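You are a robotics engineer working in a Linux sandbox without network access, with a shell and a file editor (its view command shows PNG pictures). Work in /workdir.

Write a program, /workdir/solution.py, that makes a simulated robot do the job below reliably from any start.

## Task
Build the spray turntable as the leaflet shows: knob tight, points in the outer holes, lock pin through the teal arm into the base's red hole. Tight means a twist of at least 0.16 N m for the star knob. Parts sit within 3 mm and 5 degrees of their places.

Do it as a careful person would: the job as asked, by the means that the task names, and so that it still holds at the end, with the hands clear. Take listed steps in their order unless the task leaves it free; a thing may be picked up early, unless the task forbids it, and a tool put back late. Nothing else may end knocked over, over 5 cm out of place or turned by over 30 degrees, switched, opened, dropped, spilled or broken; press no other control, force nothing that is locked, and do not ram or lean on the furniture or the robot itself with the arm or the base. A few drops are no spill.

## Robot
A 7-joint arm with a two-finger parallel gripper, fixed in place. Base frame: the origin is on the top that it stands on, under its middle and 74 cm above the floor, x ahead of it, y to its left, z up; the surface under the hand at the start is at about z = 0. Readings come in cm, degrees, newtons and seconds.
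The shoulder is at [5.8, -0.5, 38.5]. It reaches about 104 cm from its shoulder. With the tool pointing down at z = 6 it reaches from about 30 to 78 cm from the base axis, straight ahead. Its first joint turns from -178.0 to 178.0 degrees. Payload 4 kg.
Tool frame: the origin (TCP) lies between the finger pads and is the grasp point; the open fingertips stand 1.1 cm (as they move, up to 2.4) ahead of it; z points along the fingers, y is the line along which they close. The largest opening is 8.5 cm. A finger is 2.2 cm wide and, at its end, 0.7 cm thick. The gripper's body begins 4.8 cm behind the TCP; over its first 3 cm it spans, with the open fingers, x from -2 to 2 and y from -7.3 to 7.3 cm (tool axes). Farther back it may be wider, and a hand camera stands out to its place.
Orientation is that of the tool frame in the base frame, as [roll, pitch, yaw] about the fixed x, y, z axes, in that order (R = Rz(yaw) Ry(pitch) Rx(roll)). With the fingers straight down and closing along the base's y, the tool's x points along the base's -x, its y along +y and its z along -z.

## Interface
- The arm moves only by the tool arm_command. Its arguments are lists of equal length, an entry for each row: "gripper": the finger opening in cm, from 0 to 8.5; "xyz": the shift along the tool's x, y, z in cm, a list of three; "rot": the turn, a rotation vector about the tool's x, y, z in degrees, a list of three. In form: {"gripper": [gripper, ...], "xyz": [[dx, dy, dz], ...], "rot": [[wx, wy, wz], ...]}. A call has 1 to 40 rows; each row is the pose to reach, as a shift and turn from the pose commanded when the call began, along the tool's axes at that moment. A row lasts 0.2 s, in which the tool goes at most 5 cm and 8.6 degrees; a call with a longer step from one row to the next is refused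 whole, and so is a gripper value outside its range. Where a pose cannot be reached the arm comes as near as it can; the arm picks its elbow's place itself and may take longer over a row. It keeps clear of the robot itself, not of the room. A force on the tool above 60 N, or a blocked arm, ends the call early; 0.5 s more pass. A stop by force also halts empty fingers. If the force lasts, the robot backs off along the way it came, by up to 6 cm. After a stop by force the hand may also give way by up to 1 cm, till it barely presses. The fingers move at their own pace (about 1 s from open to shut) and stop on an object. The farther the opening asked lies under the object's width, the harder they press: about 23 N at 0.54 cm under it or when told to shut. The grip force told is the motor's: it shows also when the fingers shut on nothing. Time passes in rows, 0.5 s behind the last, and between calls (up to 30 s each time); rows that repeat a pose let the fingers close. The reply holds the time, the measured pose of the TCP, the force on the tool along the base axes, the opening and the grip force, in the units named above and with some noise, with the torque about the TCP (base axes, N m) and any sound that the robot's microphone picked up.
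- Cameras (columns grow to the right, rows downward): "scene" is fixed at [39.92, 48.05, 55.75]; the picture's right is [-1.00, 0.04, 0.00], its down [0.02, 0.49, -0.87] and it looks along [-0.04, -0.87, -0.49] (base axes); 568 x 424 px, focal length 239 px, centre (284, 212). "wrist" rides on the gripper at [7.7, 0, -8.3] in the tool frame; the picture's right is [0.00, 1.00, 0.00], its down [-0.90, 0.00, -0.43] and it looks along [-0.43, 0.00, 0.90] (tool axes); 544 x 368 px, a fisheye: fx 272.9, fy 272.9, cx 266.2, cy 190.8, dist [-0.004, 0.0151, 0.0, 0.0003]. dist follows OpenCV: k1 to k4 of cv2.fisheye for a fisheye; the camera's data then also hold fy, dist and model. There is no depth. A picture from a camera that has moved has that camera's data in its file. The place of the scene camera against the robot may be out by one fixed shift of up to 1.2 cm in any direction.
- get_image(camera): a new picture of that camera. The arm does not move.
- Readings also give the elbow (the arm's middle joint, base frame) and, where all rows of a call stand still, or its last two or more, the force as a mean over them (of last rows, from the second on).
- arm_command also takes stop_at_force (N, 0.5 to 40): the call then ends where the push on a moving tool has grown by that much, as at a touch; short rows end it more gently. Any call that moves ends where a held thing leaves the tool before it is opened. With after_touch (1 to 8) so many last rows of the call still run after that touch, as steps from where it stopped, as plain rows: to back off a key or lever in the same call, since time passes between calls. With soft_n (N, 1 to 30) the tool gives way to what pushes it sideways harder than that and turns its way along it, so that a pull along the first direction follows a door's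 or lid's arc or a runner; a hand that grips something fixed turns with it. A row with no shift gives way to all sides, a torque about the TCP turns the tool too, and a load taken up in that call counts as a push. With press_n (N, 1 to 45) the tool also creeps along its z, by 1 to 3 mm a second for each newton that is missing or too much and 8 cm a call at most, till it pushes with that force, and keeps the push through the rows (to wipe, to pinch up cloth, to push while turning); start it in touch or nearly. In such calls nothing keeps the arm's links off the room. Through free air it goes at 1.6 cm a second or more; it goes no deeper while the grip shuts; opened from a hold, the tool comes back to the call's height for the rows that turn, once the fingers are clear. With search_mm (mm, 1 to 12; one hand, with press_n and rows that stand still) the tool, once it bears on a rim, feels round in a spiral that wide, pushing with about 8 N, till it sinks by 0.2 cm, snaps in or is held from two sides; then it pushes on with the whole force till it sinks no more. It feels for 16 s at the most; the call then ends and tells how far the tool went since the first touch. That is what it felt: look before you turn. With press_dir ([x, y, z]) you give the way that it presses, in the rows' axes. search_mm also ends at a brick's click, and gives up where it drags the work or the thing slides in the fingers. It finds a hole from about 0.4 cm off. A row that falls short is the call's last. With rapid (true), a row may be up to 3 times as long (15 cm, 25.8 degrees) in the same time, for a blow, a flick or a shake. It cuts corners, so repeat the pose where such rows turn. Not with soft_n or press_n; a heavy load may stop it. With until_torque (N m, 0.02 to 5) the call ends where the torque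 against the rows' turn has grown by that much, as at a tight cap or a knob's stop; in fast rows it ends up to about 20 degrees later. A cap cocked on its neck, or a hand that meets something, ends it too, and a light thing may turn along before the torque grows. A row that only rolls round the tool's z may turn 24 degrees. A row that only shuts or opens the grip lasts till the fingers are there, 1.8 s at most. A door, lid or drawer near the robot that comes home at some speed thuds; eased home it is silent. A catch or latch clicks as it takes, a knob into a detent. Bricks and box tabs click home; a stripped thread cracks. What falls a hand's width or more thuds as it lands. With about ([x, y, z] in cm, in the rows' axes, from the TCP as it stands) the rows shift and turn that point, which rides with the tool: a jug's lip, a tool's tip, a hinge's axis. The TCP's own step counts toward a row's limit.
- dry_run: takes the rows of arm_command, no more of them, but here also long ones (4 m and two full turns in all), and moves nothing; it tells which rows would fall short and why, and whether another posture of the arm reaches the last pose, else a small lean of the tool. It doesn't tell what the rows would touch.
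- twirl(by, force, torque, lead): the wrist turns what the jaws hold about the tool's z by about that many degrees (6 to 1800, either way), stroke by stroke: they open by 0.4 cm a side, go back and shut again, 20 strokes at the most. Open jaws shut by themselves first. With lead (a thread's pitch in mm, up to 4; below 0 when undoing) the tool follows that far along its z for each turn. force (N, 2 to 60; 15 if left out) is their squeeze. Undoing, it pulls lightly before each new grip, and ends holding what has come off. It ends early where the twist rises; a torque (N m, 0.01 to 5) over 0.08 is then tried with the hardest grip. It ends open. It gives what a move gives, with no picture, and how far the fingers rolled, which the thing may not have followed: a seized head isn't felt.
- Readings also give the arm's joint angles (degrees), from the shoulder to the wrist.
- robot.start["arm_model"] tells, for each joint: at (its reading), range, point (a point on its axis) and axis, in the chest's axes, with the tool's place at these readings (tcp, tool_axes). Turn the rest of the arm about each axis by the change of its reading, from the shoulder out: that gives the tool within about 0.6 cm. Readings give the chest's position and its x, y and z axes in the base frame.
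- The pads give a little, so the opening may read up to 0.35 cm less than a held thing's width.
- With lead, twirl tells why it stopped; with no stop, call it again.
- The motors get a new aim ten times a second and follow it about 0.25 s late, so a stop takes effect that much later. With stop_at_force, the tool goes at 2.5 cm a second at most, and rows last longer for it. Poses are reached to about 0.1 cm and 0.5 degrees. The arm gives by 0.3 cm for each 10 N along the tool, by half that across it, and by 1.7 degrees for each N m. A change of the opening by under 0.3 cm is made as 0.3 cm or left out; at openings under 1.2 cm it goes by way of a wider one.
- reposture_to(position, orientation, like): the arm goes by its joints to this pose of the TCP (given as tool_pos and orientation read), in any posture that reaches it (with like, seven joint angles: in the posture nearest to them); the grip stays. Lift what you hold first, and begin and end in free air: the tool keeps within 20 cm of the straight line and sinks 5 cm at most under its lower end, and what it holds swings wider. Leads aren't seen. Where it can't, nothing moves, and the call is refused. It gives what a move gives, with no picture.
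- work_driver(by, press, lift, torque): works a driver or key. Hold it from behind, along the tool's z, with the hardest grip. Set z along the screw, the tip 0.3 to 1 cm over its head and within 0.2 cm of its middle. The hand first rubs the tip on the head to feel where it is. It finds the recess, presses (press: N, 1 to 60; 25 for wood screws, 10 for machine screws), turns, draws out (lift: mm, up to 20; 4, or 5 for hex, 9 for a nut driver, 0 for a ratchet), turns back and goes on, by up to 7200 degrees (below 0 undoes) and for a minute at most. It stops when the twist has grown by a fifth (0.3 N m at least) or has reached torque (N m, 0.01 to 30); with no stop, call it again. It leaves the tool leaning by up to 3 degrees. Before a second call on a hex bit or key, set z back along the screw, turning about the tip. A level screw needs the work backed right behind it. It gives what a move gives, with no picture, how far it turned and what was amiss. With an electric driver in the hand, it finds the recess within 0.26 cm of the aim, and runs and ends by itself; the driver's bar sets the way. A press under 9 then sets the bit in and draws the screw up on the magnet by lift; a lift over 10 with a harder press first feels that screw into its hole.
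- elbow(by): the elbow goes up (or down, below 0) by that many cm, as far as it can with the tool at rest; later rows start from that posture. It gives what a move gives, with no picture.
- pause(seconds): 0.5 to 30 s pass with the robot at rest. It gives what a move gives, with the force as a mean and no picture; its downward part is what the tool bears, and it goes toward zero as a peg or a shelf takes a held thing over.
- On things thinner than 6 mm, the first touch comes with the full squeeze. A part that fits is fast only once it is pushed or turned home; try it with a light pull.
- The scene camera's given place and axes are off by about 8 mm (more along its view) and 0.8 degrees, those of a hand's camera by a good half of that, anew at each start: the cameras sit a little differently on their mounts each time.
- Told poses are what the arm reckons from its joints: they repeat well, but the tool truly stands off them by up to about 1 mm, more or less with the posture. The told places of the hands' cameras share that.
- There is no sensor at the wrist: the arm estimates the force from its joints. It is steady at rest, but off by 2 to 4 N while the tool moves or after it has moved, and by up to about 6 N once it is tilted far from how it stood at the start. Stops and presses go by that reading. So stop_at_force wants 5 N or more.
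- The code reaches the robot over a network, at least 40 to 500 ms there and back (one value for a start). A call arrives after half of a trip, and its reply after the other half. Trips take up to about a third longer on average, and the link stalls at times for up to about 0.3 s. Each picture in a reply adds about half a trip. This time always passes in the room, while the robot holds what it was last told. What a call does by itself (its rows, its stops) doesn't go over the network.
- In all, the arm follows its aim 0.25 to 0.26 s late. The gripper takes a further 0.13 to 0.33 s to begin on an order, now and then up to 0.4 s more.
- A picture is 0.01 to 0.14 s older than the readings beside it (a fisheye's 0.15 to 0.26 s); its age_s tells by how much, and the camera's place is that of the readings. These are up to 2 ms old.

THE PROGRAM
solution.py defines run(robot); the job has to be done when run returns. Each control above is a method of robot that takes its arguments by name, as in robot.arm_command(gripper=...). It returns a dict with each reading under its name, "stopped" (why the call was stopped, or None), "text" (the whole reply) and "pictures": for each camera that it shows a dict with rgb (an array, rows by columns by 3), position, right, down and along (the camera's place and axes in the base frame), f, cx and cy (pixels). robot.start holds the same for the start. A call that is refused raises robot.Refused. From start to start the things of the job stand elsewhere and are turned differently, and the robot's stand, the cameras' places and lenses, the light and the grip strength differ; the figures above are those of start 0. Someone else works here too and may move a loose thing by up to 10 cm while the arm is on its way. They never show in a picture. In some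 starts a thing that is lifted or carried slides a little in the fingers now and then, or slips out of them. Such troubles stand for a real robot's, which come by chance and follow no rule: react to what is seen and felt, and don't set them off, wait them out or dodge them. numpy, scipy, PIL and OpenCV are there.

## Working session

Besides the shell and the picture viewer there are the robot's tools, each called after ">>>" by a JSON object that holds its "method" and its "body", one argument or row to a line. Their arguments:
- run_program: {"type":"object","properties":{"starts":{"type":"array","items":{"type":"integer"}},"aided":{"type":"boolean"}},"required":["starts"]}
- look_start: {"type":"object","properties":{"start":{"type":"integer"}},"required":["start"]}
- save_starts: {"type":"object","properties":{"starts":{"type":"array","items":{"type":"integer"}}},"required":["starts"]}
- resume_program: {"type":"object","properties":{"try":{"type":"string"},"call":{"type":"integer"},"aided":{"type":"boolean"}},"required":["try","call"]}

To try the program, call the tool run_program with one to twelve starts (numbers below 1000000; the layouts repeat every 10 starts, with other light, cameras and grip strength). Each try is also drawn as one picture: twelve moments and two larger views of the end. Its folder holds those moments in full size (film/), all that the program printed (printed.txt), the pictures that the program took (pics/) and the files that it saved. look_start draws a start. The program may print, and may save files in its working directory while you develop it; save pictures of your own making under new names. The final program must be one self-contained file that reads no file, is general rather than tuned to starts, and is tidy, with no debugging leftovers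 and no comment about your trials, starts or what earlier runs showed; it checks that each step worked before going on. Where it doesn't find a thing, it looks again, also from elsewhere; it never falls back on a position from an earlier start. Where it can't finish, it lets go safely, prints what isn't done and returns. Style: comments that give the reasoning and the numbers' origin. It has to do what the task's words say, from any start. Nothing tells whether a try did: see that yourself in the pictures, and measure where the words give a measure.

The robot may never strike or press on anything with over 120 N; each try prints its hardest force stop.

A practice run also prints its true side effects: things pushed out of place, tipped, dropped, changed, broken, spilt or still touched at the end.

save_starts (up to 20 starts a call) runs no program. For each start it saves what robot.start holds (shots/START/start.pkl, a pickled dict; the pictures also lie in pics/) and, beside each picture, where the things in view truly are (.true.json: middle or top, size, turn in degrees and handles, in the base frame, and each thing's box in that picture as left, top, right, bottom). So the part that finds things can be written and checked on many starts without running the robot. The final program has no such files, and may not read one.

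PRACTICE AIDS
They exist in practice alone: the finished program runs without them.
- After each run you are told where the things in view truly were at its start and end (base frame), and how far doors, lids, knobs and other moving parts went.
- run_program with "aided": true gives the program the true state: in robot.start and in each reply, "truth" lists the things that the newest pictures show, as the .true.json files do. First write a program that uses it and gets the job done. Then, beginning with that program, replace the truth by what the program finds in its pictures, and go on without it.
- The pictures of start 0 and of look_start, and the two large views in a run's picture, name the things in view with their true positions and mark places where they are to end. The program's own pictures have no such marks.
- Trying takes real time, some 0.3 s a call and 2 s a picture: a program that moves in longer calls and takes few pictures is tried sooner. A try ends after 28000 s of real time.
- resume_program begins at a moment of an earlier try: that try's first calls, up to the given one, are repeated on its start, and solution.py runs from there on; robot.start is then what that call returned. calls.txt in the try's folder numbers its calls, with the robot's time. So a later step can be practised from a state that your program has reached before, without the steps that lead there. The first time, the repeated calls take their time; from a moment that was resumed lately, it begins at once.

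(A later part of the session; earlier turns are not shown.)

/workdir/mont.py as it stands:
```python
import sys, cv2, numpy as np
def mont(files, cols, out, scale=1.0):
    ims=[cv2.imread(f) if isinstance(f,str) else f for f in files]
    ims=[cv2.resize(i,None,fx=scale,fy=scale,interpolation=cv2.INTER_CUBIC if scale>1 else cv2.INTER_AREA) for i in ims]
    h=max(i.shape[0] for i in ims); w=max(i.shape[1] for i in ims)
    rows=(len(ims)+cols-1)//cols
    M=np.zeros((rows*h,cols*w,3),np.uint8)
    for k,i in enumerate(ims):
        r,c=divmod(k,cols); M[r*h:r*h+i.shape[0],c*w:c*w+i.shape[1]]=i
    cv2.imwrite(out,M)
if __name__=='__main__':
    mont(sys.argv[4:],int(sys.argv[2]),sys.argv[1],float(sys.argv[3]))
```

View /workdir/v/a.png

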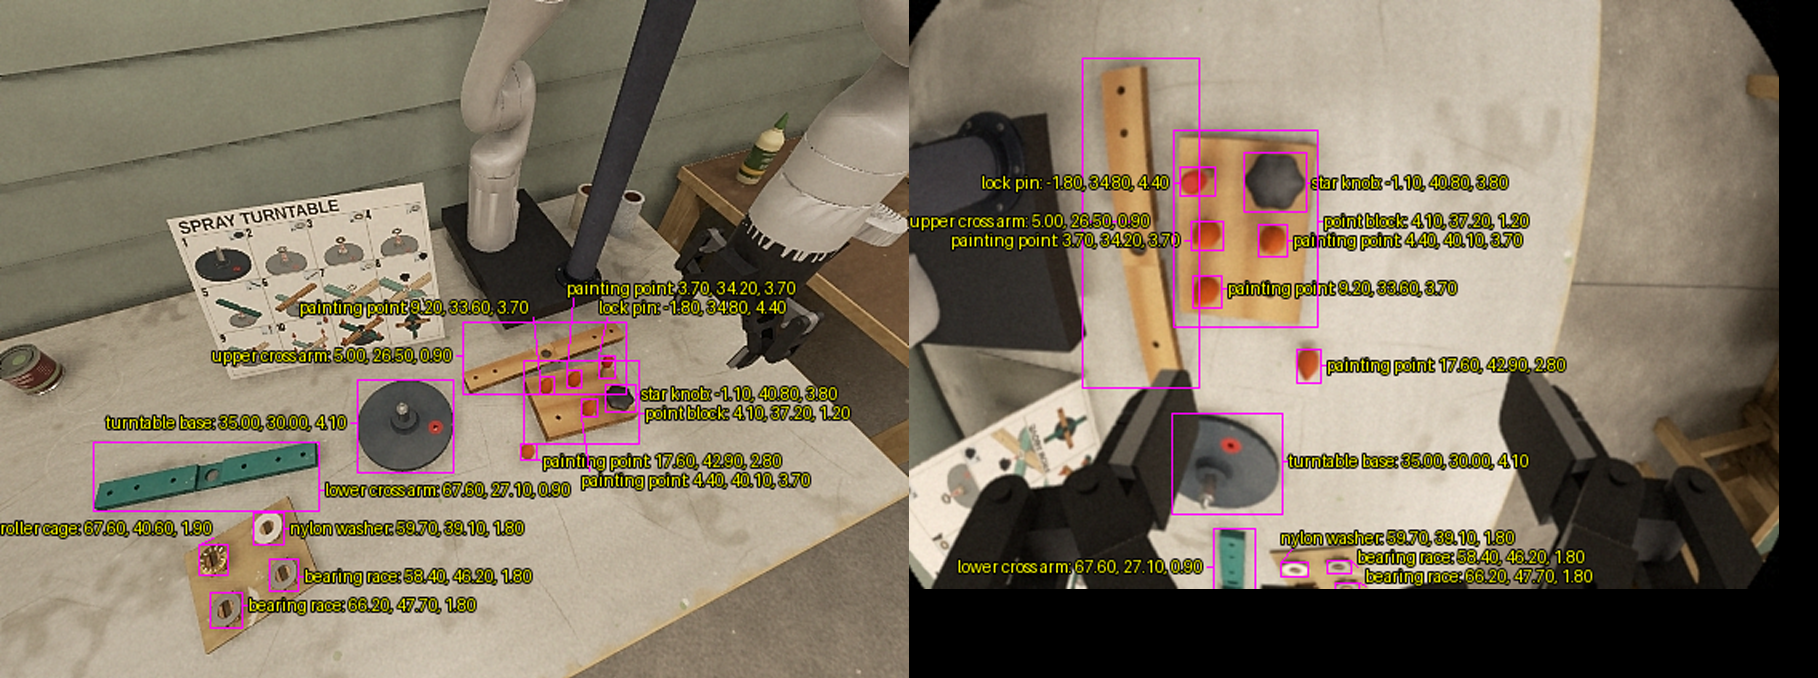

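```bash
cd /workdir; mkdir -p dev; cat > dev/base.py <<'EOF'
import numpy as np, cv2, pickle, time
from scipy.spatial.transform import Rotation as Rot

def rpy(o): return Rot.from_euler('xyz', o, degrees=True).as_matrix()
def Rz(a): return Rot.from_euler('z', a, degrees=True).as_matrix()
DOWN = np.diag([-1., 1., -1.])
def down(yaw): return Rz(yaw) @ DOWN
CAM_P = np.array([7.7, 0, -8.3])
CAM_R = np.array([[0,1,0],[-0.9027,0,-0.4303],[-0.4303,0,0.9027]]).T

class Arm:
    def __init__(s, robot):
        s.r = robot; s.last = robot.start; s.grip = min(8.5, robot.start['opening']); s.n=0
    @property
    def p(s): return np.array(s.last['tool_pos'], float)
    @property
    def R(s): return rpy(s.last['orientation'])
    def move(s, p, R=None, grip=None, step=4.0, rstep=7.0, hold=1, **kw):
        if grip is not None: s.grip = grip
        R = s.R if R is None else R
        while True:
            d = s.R.T @ (np.array(p, float) - s.p); w = Rot.from_matrix(s.R.T @ R).as_rotvec(degrees=True)
            n = int(max(1, np.ceil(np.linalg.norm(d)/step), np.ceil(np.linalg.norm(w)/rstep)))
            m = min(n, 40-hold)
            f = [k/n for k in range(1, m+1)] + [m/n]*hold
            s.last = s.r.arm_command(gripper=[s.grip]*len(f), xyz=[(d*k).tolist() for k in f], rot=[(w*k).tolist() for k in f], **kw)
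            if m == n or s.last['stopped']: break
        return s.last
    def pic(s, cam='wrist', name=None):
        r = s.r.get_image(camera=cam)
        if name: pickle.dump(r, open(name+'.pkl','wb'))
        return r
    def lookat(s, eye, target, up=(0,0,1)):
        a = np.array(target,float)-eye; a/=np.linalg.norm(a)
        r = np.cross(a, up); r/=np.linalg.norm(r); d = np.cross(a, r)
        R = np.array([r,d,a]).T @ CAM_R.T
        return np.array(eye) - R @ CAM_P, R
EOF
cat > dev/e1.py <<'EOF'
def run(robot):
    a = Arm(robot)
    print(robot.start.keys()); print(robot.start.get('truth'))
    print([m for m in dir(robot) if not m.startswith('_')])
    T = {}
    for t in robot.start['truth']: T.setdefault(t['name'], []).append(t)
    L = np.array(T['leaflet'][0]['centre']); yaw = T['leaflet'][0]['yaw']
    n = Rz(yaw-90) @ [1,0,0]; u = Rz(yaw) @ [1,0,0]
    # camera upside down so the tool keeps its yaw
    t0=time.time()
    r=a.move(a.p+[3,0,0]); print(r['text'], r['pictures'].keys(), time.time()-t0)
    for k,(du,dz,dist) in enumerate([(0,0,26),(-10,4,17),(10,4,17),(10,-4,18),(-10,-4,18)]):
        tgt = L + u*du + np.array([0,0,dz]) + n*(2-dz*0.6)
        eye = tgt + dist*(n*np.cos(np.radians(48)) + np.array([0,0,1])*np.sin(np.radians(48)))
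        p,R = a.lookat(eye, tgt, up=(0,0,1))
        if k==0:
            print(p, R)
        r=a.move(p,R); print(r['text'])
        a.pic(name=f'leaf{k}')
EOF
cat dev/base.py dev/e1.py > solution.py
python3 - <<'EOF'
exec(open('/workdir/dev/base.py').read())
L=np.array([26.7,-35.9,13.3]);yaw=123
n = Rz(yaw-90) @ [1,0,0]; u = Rz(yaw) @ [1,0,0]
for up in (1,-1):
  for k,(du,dz,dist) in enumerate([(0,0,26),(-10,4,17),(10,4,17),(10,-4,18),(-10,-4,18)]):
        tgt = L + u*du + np.array([0,0,dz]) + n*(2-dz*0.6)
        eye = tgt + dist*(n*np.cos(np.radians(48)) + np.array([0,0,1])*np.sin(np.radians(48)))
        p,R = Arm.lookat(None,eye, tgt, up=(0,0,up))
        print(p.round(1), R[:,2].round(2), R[:,0].round(2))
EOF
```

```text
[ 39.  -27.9  22.3] [-0.77 -0.5  -0.38] [-0.32 -0.21  0.92]
[ 37.4 -40.9  19.6] [-0.77 -0.5  -0.38] [-0.32 -0.21  0.92]
[ 26.5 -24.1  19.6] [-0.77 -0.5  -0.38] [-0.32 -0.21  0.92]
[ 31.1 -21.1  12.4] [-0.77 -0.5  -0.38] [-0.32 -0.21  0.92]
[ 42.  -37.9  12.4] [-0.77 -0.5  -0.38] [-0.32 -0.21  0.92]
[ 34.8 -30.6  26.9] [-0.24 -0.15 -0.96] [ 0.8   0.52 -0.28]
[ 33.2 -43.6  24.2] [-0.24 -0.15 -0.96] [ 0.8   0.52 -0.28]
[ 22.3 -26.8  24.2] [-0.24 -0.15 -0.96] [ 0.8   0.52 -0.28]
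[ 26.9 -23.9  16.9] [-0.24 -0.15 -0.96] [ 0.8   0.52 -0.28]
[ 37.8 -40.6  16.9] [-0.24 -0.15 -0.96] [ 0.8   0.52 -0.28]
```

```bash
cd /workdir; cat > dev/e1.py <<'EOF'
def run(robot):
    a = Arm(robot)
    print(robot.start.keys()); print(robot.start.get('truth'))
    print([m for m in dir(robot) if not m.startswith('_')])
    T = {}
    for t in robot.start['truth']: T.setdefault(t['name'], []).append(t)
    L = np.array(T['leaflet'][0]['centre']); yaw = T['leaflet'][0]['yaw']
    n = Rz(yaw-90) @ [1,0,0]; u = Rz(yaw) @ [1,0,0]
    t0=time.time()
    r=a.move(a.p+[3,0,0]); print(r['text'], r['pictures'].keys(), time.time()-t0)
    for k,(du,dz,dist) in enumerate([(0,0,30),(-10,4,21),(10,4,21),(10,-4,21),(-10,-4,21)]):
        tgt = L + u*du + np.array([0,0,dz]) + n*(2-dz*0.6)
        eye = tgt + dist*(n*np.cos(np.radians(42)) + np.array([0,0,1])*np.sin(np.radians(42)))
        p,R = a.lookat(eye, tgt, up=(0,0,-1))
        if k==0:
            a.last = robot.reposture_to(position=(p+n*8+[0,0,5]).tolist(), orientation=Rot.from_matrix(R).as_euler('xyz',degrees=True).tolist())
            print(a.last['text'])
        r=a.move(p,R); print(r['text'])
        r=a.pic(name=f'leaf{k}'); print(r.keys(), r['text'])
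EOF
cat dev/base.py dev/e1.py > solution.py
```

```text
(no output)
```

>>> {"method": "run_program", "body": {
  "starts": [0],
  "aided": true
}}

```text
start 0: the program ran to its end; ended at 24 s after 12 calls; force stops 0; side effects: none; picture: runs/003_start0/film.png
truly, at the start (base frame, cm): turntable base middle [51.9, -11.7, 4.1], turned -46.0 degrees; bearing race middle [80.2, -18.6, 1.8], turned 170.0 degrees; roller cage middle [78.9, -25.7, 1.9], turned 170.0 degrees; bearing race middle [72.3, -17.1, 1.8], turned 170.0 degrees; lower cross arm middle [63.8, -45.0, 0.9], turned 131.0 degrees; upper cross arm middle [22.6, 0.9, 0.9], turned 132.0 degrees; nylon washer middle [71.0, -24.2, 1.8], turned 170.0 degrees; lock pin middle [35.2, 8.0, 4.4], turned 150.0 degrees; painting point middle [47.8, 7.6, 3.7], turned 150.0 degrees; painting point middle [44.8, 2.4, 3.7], turned 150.0 degrees; painting point middle [43.0, 10.4, 3.7], turned 150.0 degrees; painting point middle [40.0, 5.2, 3.7], turned 150.0 degrees; star knob middle [38.2, 13.1, 3.8], turned 150.0 degrees; leaflet middle [26.7, -35.9, 13.3], turned 123.0 degrees
truly, at the end (base frame, cm): turntable base middle [51.9, -11.7, 4.1], turned -46.0 degrees; bearing race middle [80.2, -18.6, 1.8], turned 170.0 degrees; roller cage middle [78.9, -25.7, 1.9], turned 170.0 degrees; bearing race middle [72.3, -17.1, 1.8], turned 170.0 degrees; lower cross arm middle [63.8, -45.0, 0.9], turned 131.0 degrees; upper cross arm middle [22.6, 0.9, 0.9], turned 132.0 degrees; nylon washer middle [71.0, -24.2, 1.8], turned 170.0 degrees; lock pin middle [35.2, 8.0, 4.4], turned 150.0 degrees; painting point middle [47.8, 7.6, 3.7], turned 150.0 degrees; painting point middle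 [44.8, 2.4, 3.7], turned 150.0 degrees; painting point middle [43.0, 10.4, 3.7], turned 150.0 degrees; painting point middle [40.0, 5.2, 3.7], turned 150.0 degrees; star knob middle [38.2, 13.1, 3.8], turned 150.0 degrees; leaflet middle [26.7, -35.9, 13.3], turned 123.0 degrees; bearing board middle [75.6, -21.4, 0.8], turned 170.0 degrees
1.0, 0.0, 0.0], [0.0, 1.0, 0.0], [0.0, 0.0, 1.0]]
time_s: 12.5
tool_pos: [38.42, -28.33, 28.69]
orientation: [-180.0, 22.6, 33.0]
contact_force: [0.8, -1.1, -1.7]
moment: [0.27, 0.25, 0.01]
opening: 8.52
finger_force: 0.0
joint angles: [-43.8, 33.5, -25.7, 92.1, 33.1, 74.9, 39.4]
elbow: [22.2, -16.39, 73.69]
joints allow a turn about the tool's z of: [310.0, -160.0]
chest position: [-0.01, -0.02, 38.49]
chest axes: [[1.0, 0.0, 0.0], [0.0, 1.0, 0.0], [0.0, 0.0, 1.0]]
dict_keys(['stopped', 'text', 'taken', 'truth', 'pictures']) taken
time_s: 15.0
tool_pos: [36.28, -41.62, 26.62]
orientation: [-179.9, 22.6, 33.0]
contact_force: [-2.2, 0.5, -1.2]
moment: [0.07, -0.08, 0.14]
opening: 8.52
finger_force: 0.0
joint angles: [-54.1, 41.3, -22.8, 81.1, 37.5, 73.5, 53.2]
elbow: [21.69, -22.7, 70.29]
joints allow a turn about the tool's z of: [300.0, -140.0]
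chest position: [-0.01, -0.02, 38.49]
chest axes: [[1.0, -0.0001, 0.0], [0.0001, 1.0, 0.0], [0.0, 0.0, 1.0]]
dict_keys(['stopped', 'text', 'taken', 'truth', 'pictures']) taken
time_s: 17.9
tool_pos: [25.34, -24.81, 26.64]
orientation: [179.9, 22.7, 33.0]
contact_force: [-1.0, -1.4, -1.1]
moment: [0.2, -0.17, -0.09]
opening: 8.52
finger_force: 0.1
joint angles: [-52.0, 20.8, -25.5, 118.3, 33.4, 59.6, 38.7]
elbow: [14.51, -11.9, 77.91]
joints allow a turn about the tool's z of: [340.0, -180.0]
chest position: [-0.01, -0.02, 38.49]
chest axes: [[1.0, 0.0, 0.0], [0.0, 1.0, 0.0], [0.0, 0.0, 1.0]]
dict_keys(['stopped', 'text', 'taken', 'truth', 'pictures']) taken
time_s: 20.1
tool_pos: [29.42, -22.23, 18.64]
orientation: [180.0, 22.4, 32.9]
contact_force: [-1.6, -0.5, 0.6]
moment: [0.12, -0.25, 0.15]
opening: 8.52
finger_force: 0.0
joint angles: [-42.7, 33.3, -23.6, 119.3, 40.4, 51.9, 22.4]
elbow: [22.38, -16.0, 73.79]
joints allow a turn about the tool's z of: [320.0, -190.0]
chest position: [-0.01, -0.02, 38.49]
chest axes: [[1.0, 0.0, 0.0], [0.0, 1.0, 0.0], [0.0, 0.0, 1.0]]
dict_keys(['stopped', 'text', 'taken', 'truth', 'pictures']) taken
time_s: 22.9
tool_pos: [40.36, -38.98, 18.64]
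orientation: [-179.9, 22.4, 33.2]
contact_force: [0.0, 0.5, -3.2]
moment: [-0.21, 0.14, 0.09]
opening: 8.52
finger_force: 0.1
joint angles: [-48.5, 49.2, -21.8, 82.0, 40.2, 67.6, 44.3]
elbow: [26.59, -24.2, 66.1]
joints allow a turn about the tool's z of: [290.0, -140.0]
chest position: [-0.01, -0.02, 38.49]
chest axes: [[1.0, 0.0, 0.0], [0.0, 1.0, 0.0], [0.0, 0.0, 1.0]]
dict_keys(['stopped', 'text', 'taken', 'truth', 'pictures']) taken
```

```bash
cd /workdir; ls -R runs/003_start0; head -c 2500 runs/003_start0/printed.txt | cut -c1-700; cat runs/003_start0/calls.txt | cut -c1-200
```

```text
runs/003_start0:
calls.txt
film
film.png
leaf0.pkl
leaf1.pkl
leaf2.pkl
leaf3.pkl
leaf4.pkl
pics
printed.txt
solution.py

runs/003_start0/film:
00_0s.png
01_0s.png
02_11s.png
03_11s.png
04_11s.png
05_18s.png
06_18s.png
07_23s.png
08_23s.png
09_23s.png
10_24s.png
11_24s.png

runs/003_start0/pics:
000_scene.json
000_scene.png
000_wrist.json
000_wrist.png
005_wrist.json
005_wrist.png
007_wrist.json
007_wrist.png
010_wrist.json
010_wrist.png
012_wrist.json
012_wrist.png
015_wrist.json
015_wrist.png
dict_keys(['stopped', 'text', 'time_s', 'tool_pos', 'orientation', 'contact_force', 'moment', 'opening', 'finger_force', 'joint angles', 'elbow', 'chest position', 'chest axes', 'truth', 'pictures', 'arm_model'])
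[{'name': 'turntable base', 'centre': [51.9, -11.7, 4.1], 'size': [17.0, 17.0, 8.1], 'yaw': -46.0, 'tilt': 0, 'foot_top_z': [0.0, 8.1]}, {'name': 'bearing race', 'centre': [80.2, -18.6, 1.8], 'size': [4.0, 4.0, 0.4], 'yaw': 170.0, 'tilt': 0, 'foot_top_z': [1.6, 2.0]}, {'name': 'roller cage', 'centre': [78.9, -25.7, 1.9], 'size': [3.9, 3.9, 0.5], 'yaw': 170.0, 'tilt': 0, 'foot_top_z': [1.6, 2.1]}, {'name': 'bearing race', 'centre': [72.3, -17.1, 1.8], 'size': [4.0, 4.0, 0.4], 'yaw': 170.0, 'tilt': 0, 'foot_top_z': [1.6, 2.0]}, {'name': 'lower cross arm', 'centre': [63.8, -45.0, 0.9], 'size': [34.0, 4.0, 1.8], 'yaw': 131.0, 'tilt': 0, 'foot_top_z': [0.0, 1.8]}, {'name': 'upper cross arm', 'cen
['Refused', 'start']
time_s: 1.1
tool_pos: [47.98, -30.39, 36.91]
orientation: [180.0, 0.0, -180.0]
contact_force: [-0.1, -0.9, 0.0]
moment: [0.1, 0.02, 0.02]
opening: 8.52
finger_force: 0.1
joint angles: [-23.8, 30.8, 21.3, 73.2, -10.9, 78.1, -135.4]
elbow: [25.69, -9.3, 74.48]
joints allow a turn about the tool's z of: [70.0, -360.0]
chest position: [-0.01, -0.02, 38.49]
chest axes: [[1.0, 0.0, 0.0], [0.0, 1.0, 0.0], [0.0, 0.0, 1.0]
1 1.1 s arm_command
2 10.8 s reposture_to
3 12.5 s arm_command
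4 13.0 s get_image
5 15.0 s arm_command
6 15.4 s get_image
7 17.9 s arm_command
8 18.3 s get_image
9 20.1 s arm_command
10 20.5 s get_image
11 22.9 s arm_command
12 23.3 s get_image
```

```bash
cd /workdir; python3 mont.py v/a.png 2 1.7 runs/003_start0/pics/{007,010,015,012}_wrist.png;  python3 mont.py v/b.png 1 2.5 runs/003_start0/pics/005_wrist.png; sed -n 15,40p runs/003_start0/printed.txt | cut -c1-300
```

```text
chest axes: [[1.0, 0.0, 0.0], [0.0, 1.0, 0.0], [0.0, 0.0, 1.0]] dict_keys([]) 0.9836492538452148
time_s: 10.8
tool_pos: [45.15, -23.88, 33.6]
orientation: [179.9, 22.4, 32.9]
contact_force: [-0.3, -1.5, -0.2]
moment: [0.27, -0.03, 0.02]
opening: 8.52
finger_force: 0.1
joint angles: [-34.5, 35.5, -25.8, 78.2, 30.0, 87.2, 37.5]
elbow: [25.59, -14.21, 72.9]
chest position: [-0.01, -0.02, 38.49]
chest axes: [[1.0, 0.0, 0.0], [0.0, 1.0, 0.0], [0.0, 0.0, 1.0]]
time_s: 12.5
tool_pos: [38.42, -28.33, 28.69]
orientation: [-180.0, 22.6, 33.0]
contact_force: [0.8, -1.1, -1.7]
moment: [0.27, 0.25, 0.01]
opening: 8.52
finger_force: 0.0
joint angles: [-43.8, 33.5, -25.7, 92.1, 33.1, 74.9, 39.4]
elbow: [22.2, -16.39, 73.69]
joints allow a turn about the tool's z of: [310.0, -160.0]
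chest position: [-0.01, -0.02, 38.49]
chest axes: [[1.0, 0.0, 0.0], [0.0, 1.0, 0.0], [0.0, 0.0, 1.0]]
dict_keys(['stopped', 'text', 'taken', 'truth', 'pictures']) taken
time_s: 15.0
```

View /workdir/v/a.png

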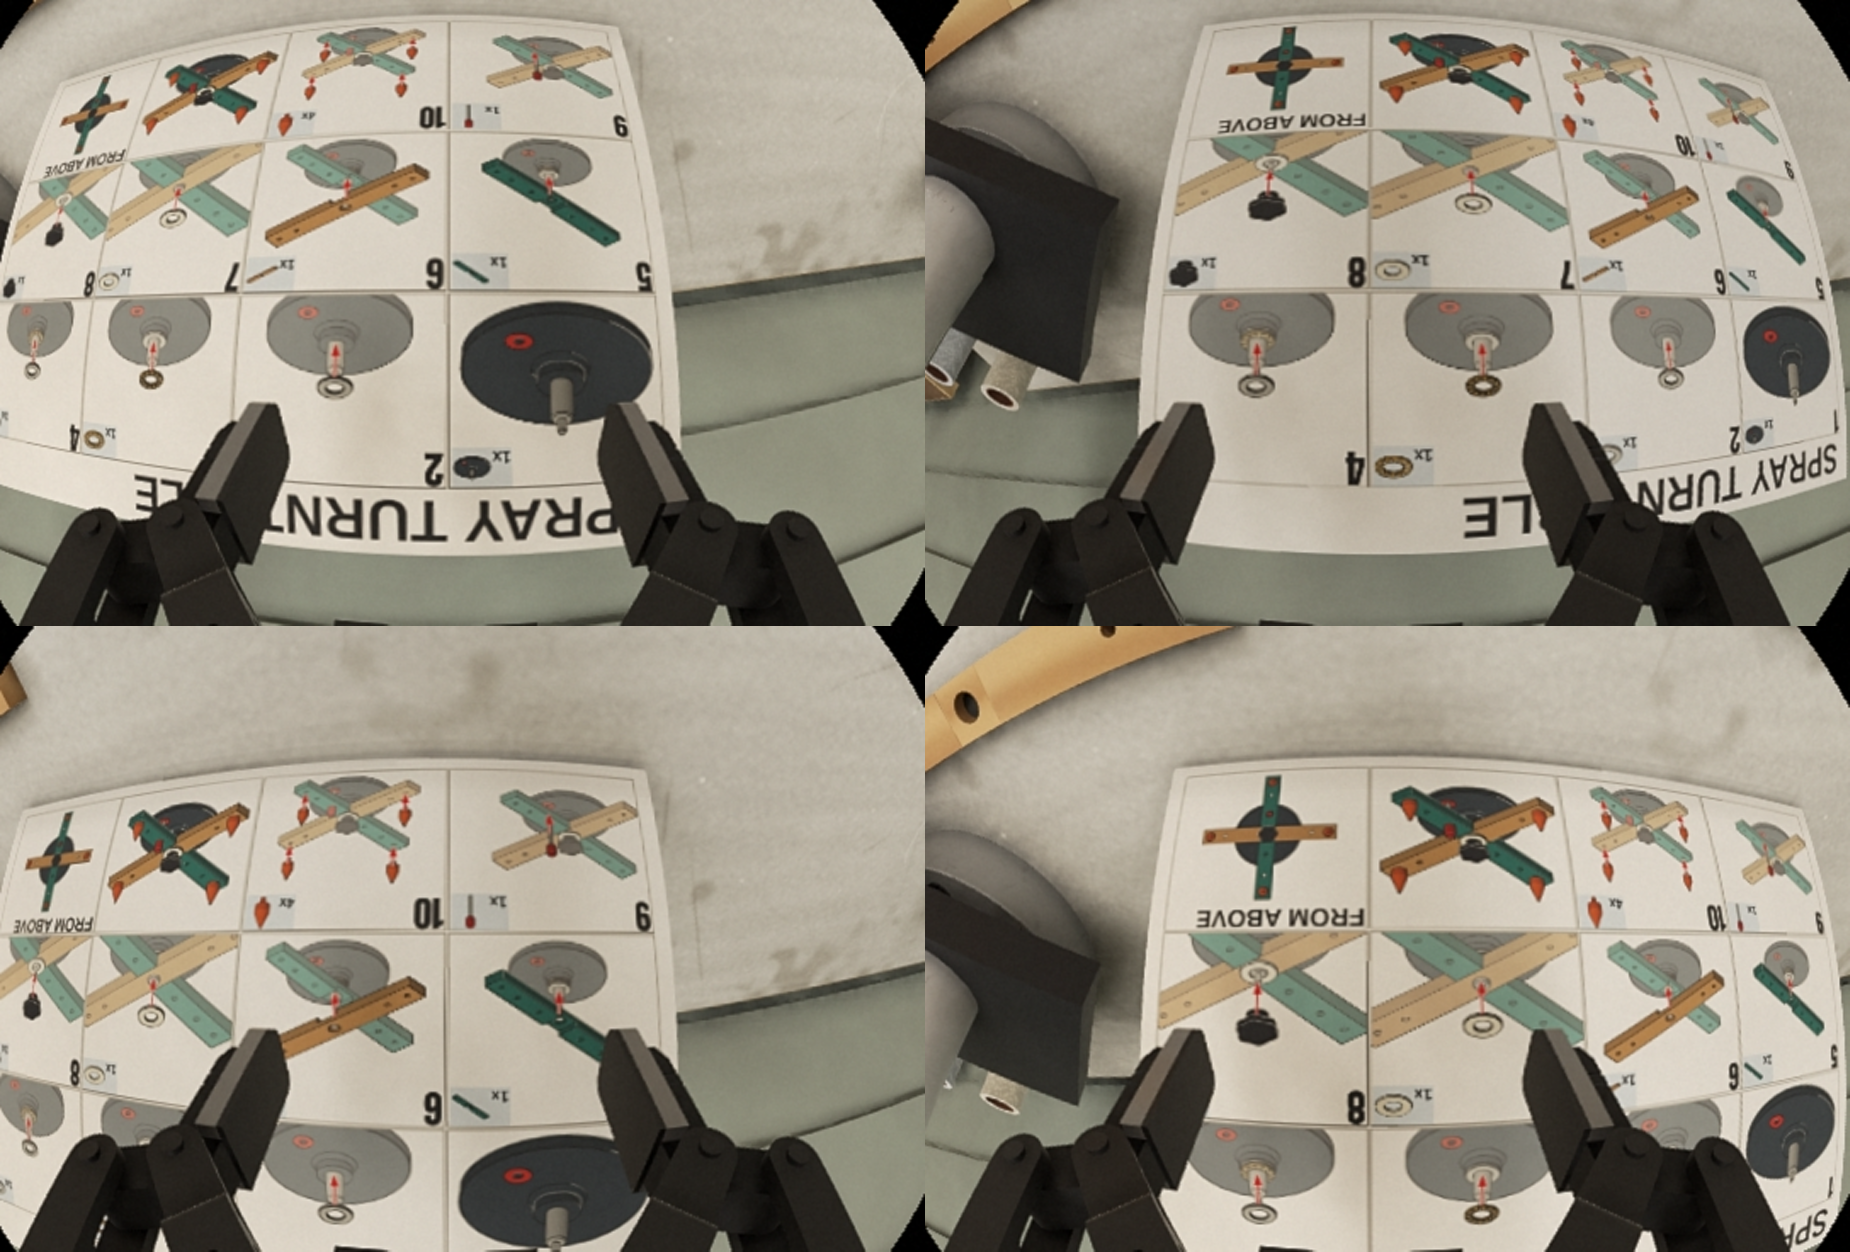

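```bash
cd /workdir; cat > dev/e2.py <<'EOF'
def run(robot):
    a = Arm(robot)
    T = {}
    for t in robot.start['truth']: T.setdefault(t['name'], []).append(t)
    def view(name, tgt, dist, el, az):
        tgt=np.array(tgt,float)
        d = np.array([np.cos(np.radians(az))*np.cos(np.radians(el)), np.sin(np.radians(az))*np.cos(np.radians(el)), -np.sin(np.radians(el))])
        up = np.array([-np.cos(np.radians(az)),-np.sin(np.radians(az)),0]) if el>0 else None
        p,R = a.lookat(tgt-d*dist, tgt, up=up)
        r=a.move(p,R,hold=3); print(name, p.round(1), r['tool_pos'], r['orientation'], r['stopped'], r['joint angles'])
        a.pic(name=name)
    B=np.array([51.9,-11.7,4]); 
    view('base0', B, 22, 89.9, 0)
    view('base1', B, 18, 64, 0)
    view('base2', B, 17, 40, 0)
    view('base3', B, 17, 40, -60)
    a.move(a.p+[0,0,10])
    C=np.array([75.6,-21.4,1.6])
    view('brd0', C, 22, 80, -10)
    view('brd1', C, 15, 64, -10)
    view('brd2', C, 17, 40, -10)
    view('brd3', C, 17, 40, -70)
    a.move(a.p+[0,0,10])
    D=np.array([63.8,-45,1.8])
    view('teal0', D, 24, 80, -49+90-0)
    view('teal1', D, 16, 50, -49+90)
    view('teal2', D, 16, 50, -49)
    a.move(a.p+[0,0,20])
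    a.move([50,-10,30],down(0))
    E=np.array([41.5,7.8,3])
    view('blk0', E, 24, 89, -30)
    view('blk1', E, 18, 60, -30)
    view('blk2', E, 19, 40, 60)
    a.move(a.p+[0,0,12])
    F=np.array([22.6,0.9,1.8])
    a.move([32,0,22],down(42))
    a.pic(name='wood0')
    a.move([27,4.5,12],down(42))
    a.pic(name='wood1')
    a.move([27,4.5,12],down(42),grip=0,hold=8)
    a.pic(name='shut')
    a.pic('scene',name='scene')
EOF
cat dev/base.py dev/e2.py > solution.py
```

```text
(no output)
```

>>> {"method": "run_program", "body": {
  "starts": [0],
  "aided": true
}}

```text
start 0: the program ran to its end; ended at 71 s after 40 calls; force stops 0; side effects: none; picture: runs/004_start0/film.png
truly, at the start (base frame, cm): turntable base middle [51.9, -11.7, 4.1], turned -46.0 degrees; bearing race middle [80.2, -18.6, 1.8], turned 170.0 degrees; roller cage middle [78.9, -25.7, 1.9], turned 170.0 degrees; bearing race middle [72.3, -17.1, 1.8], turned 170.0 degrees; lower cross arm middle [63.8, -45.0, 0.9], turned 131.0 degrees; upper cross arm middle [22.6, 0.9, 0.9], turned 132.0 degrees; nylon washer middle [71.0, -24.2, 1.8], turned 170.0 degrees; lock pin middle [35.2, 8.0, 4.4], turned 150.0 degrees; painting point middle [47.8, 7.6, 3.7], turned 150.0 degrees; painting point middle [44.8, 2.4, 3.7], turned 150.0 degrees; painting point middle [43.0, 10.4, 3.7], turned 150.0 degrees; painting point middle [40.0, 5.2, 3.7], turned 150.0 degrees; star knob middle [38.2, 13.1, 3.8], turned 150.0 degrees; leaflet middle [26.7, -35.9, 13.3], turned 123.0 degrees
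truly, at the end (base frame, cm): turntable base middle [51.9, -11.7, 4.1], turned -46.0 degrees; bearing race middle [80.2, -18.6, 1.8], turned 170.0 degrees; roller cage middle [78.9, -25.7, 1.9], turned 170.0 degrees; bearing race middle [72.3, -17.1, 1.8], turned 170.0 degrees; lower cross arm middle [63.8, -45.0, 0.9], turned 131.0 degrees; upper cross arm middle [22.6, 0.9, 0.9], turned 132.0 degrees; nylon washer middle [71.0, -24.2, 1.8], turned 170.0 degrees; lock pin middle [35.2, 8.0, 4.4], turned 150.0 degrees; painting point middle [47.8, 7.6, 3.7], turned 150.0 degrees; painting point middle [44.8, 2.4, 3.7], turned 150.0 degrees; painting point middle [43.0, 10.4, 3.7], turned 150.0 degrees; painting point middle [40.0, 5.2, 3.7], turned 150.0 degrees; star knob middle [38.2, 13.1, 3.8], turned 150.0 degrees; point block middle [41.5, 7.8, 1.2], turned 150.0 degrees; leaflet middle [26.7, -35.9, 13.3], turned 123.0 degrees
base0 [ 55.3 -11.7  15.2] [55.3, -11.66, 15.17] [179.9, -25.5, 179.9] None [-2.7, 61.2, 18.9, 60.5, -9.9, 85.1, -161.4]
base1 [ 51.8 -11.7  11.9] [51.86, -11.72, 11.93] [-179.8, 0.7, -179.8] None [3.2, 46.1, 27.3, 102.5, -31.9, 38.6, -137.6]
base2 [ 49.3 -11.7  10.6] [49.25, -11.75, 10.54] [179.7, 24.4, 179.8] None [-44.3, 47.5, -31.7, 128.9, -39.9, -19.0, -113.1]
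base3 [50.6 -9.5 10.6] [50.58, -9.39, 10.62] [179.9, 24.6, 119.8] None [-19.7, 49.4, -31.9, 118.7, -90.7, -44.7, -142.5]
brd0 [ 77.  -21.6  13.2] [71.94, -19.35, 14.5] [-177.3, -8.0, 160.6] None [-16.7, 84.5, -56.1, 4.8, -122.5, -101.1, -6.3]
brd1 [ 76.8 -21.6   6.9] [76.6, -21.53, 6.86] [-179.8, 0.7, 169.8] None [-17.7, 90.7, -61.9, 3.3, -117.8, -87.0, 4.5]
brd2 [ 73.1 -21.    8.2] [73.23, -21.0, 8.24] [179.8, 24.2, 169.9] None [-44.1, 74.0, -55.0, 75.8, -99.5, -42.1, -40.8]
brd3 [ 74.7 -19.    8.2] [74.75, -18.93, 8.09] [-179.9, 24.6, 110.3] None [-21.4, 74.7, -41.6, 56.3, -106.6, -64.4, -99.0]
teal0 [ 64.6 -44.3  15.4] [65.79, -40.62, 15.78] [-174.5, -10.7, -156.0] None [-30.1, 84.0, -56.3, 3.9, -112.2, -96.2, 52.5]
teal1 [ 63.2 -45.5   8. ] [63.29, -45.41, 7.97] [-179.8, 14.4, -138.8] None [-53.0, 89.3, -77.1, 22.4, -116.1, -81.3, 73.9]
teal2 [ 63.3 -44.4   8. ] [63.33, -44.45, 7.97] [179.9, 14.4, 131.0] None [-55.3, 78.1, -56.5, 55.1, -109.9, -60.3, -44.3]
blk0 [44.2  6.2 16.3] [44.22, 6.25, 16.3] [180.0, -24.5, 150.2] None [-34.1, 64.0, -64.1, 94.9, -141.8, -71.6, -68.9]
blk1 [40.9  8.1 10.9] [40.91, 8.15, 10.94] [-179.7, 4.2, 149.7] None [-12.9, 45.8, -40.8, 125.3, -111.4, -33.8, -111.7]
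blk2 [39.4  4.2 10.9] [39.43, 4.21, 10.83] [-180.0, 24.9, -120.1] None [-42.0, 48.7, -37.6, 137.7, -27.6, -6.8, -76.0]
```

```bash
cd /workdir; cat > pk.py <<'EOF'
import sys,pickle,cv2
from mont import mont
def img(f):
    r=pickle.load(open(f,'rb')); p=list(r['pictures'].values())[0]; return p['rgb'][...,::-1].copy()
if __name__=='__main__':
    mont([img(f) for f in sys.argv[4:]],int(sys.argv[2]),sys.argv[1],float(sys.argv[3]))
EOF
R=runs/004_start0; python3 pk.py v/a.png 2 1.7 $R/base{0,1,2,3}.pkl; python3 pk.py v/b.png 2 1.7 $R/brd{0,1,2,3}.pkl; python3 pk.py v/c.png 2 1.7 $R/teal{0,1,2}.pkl $R/wood1.pkl;  python3 pk.py v/d.png 2 1.7 $R/blk{0,1,2}.pkl $R/shut.pkl
```

```text
(no output)
```

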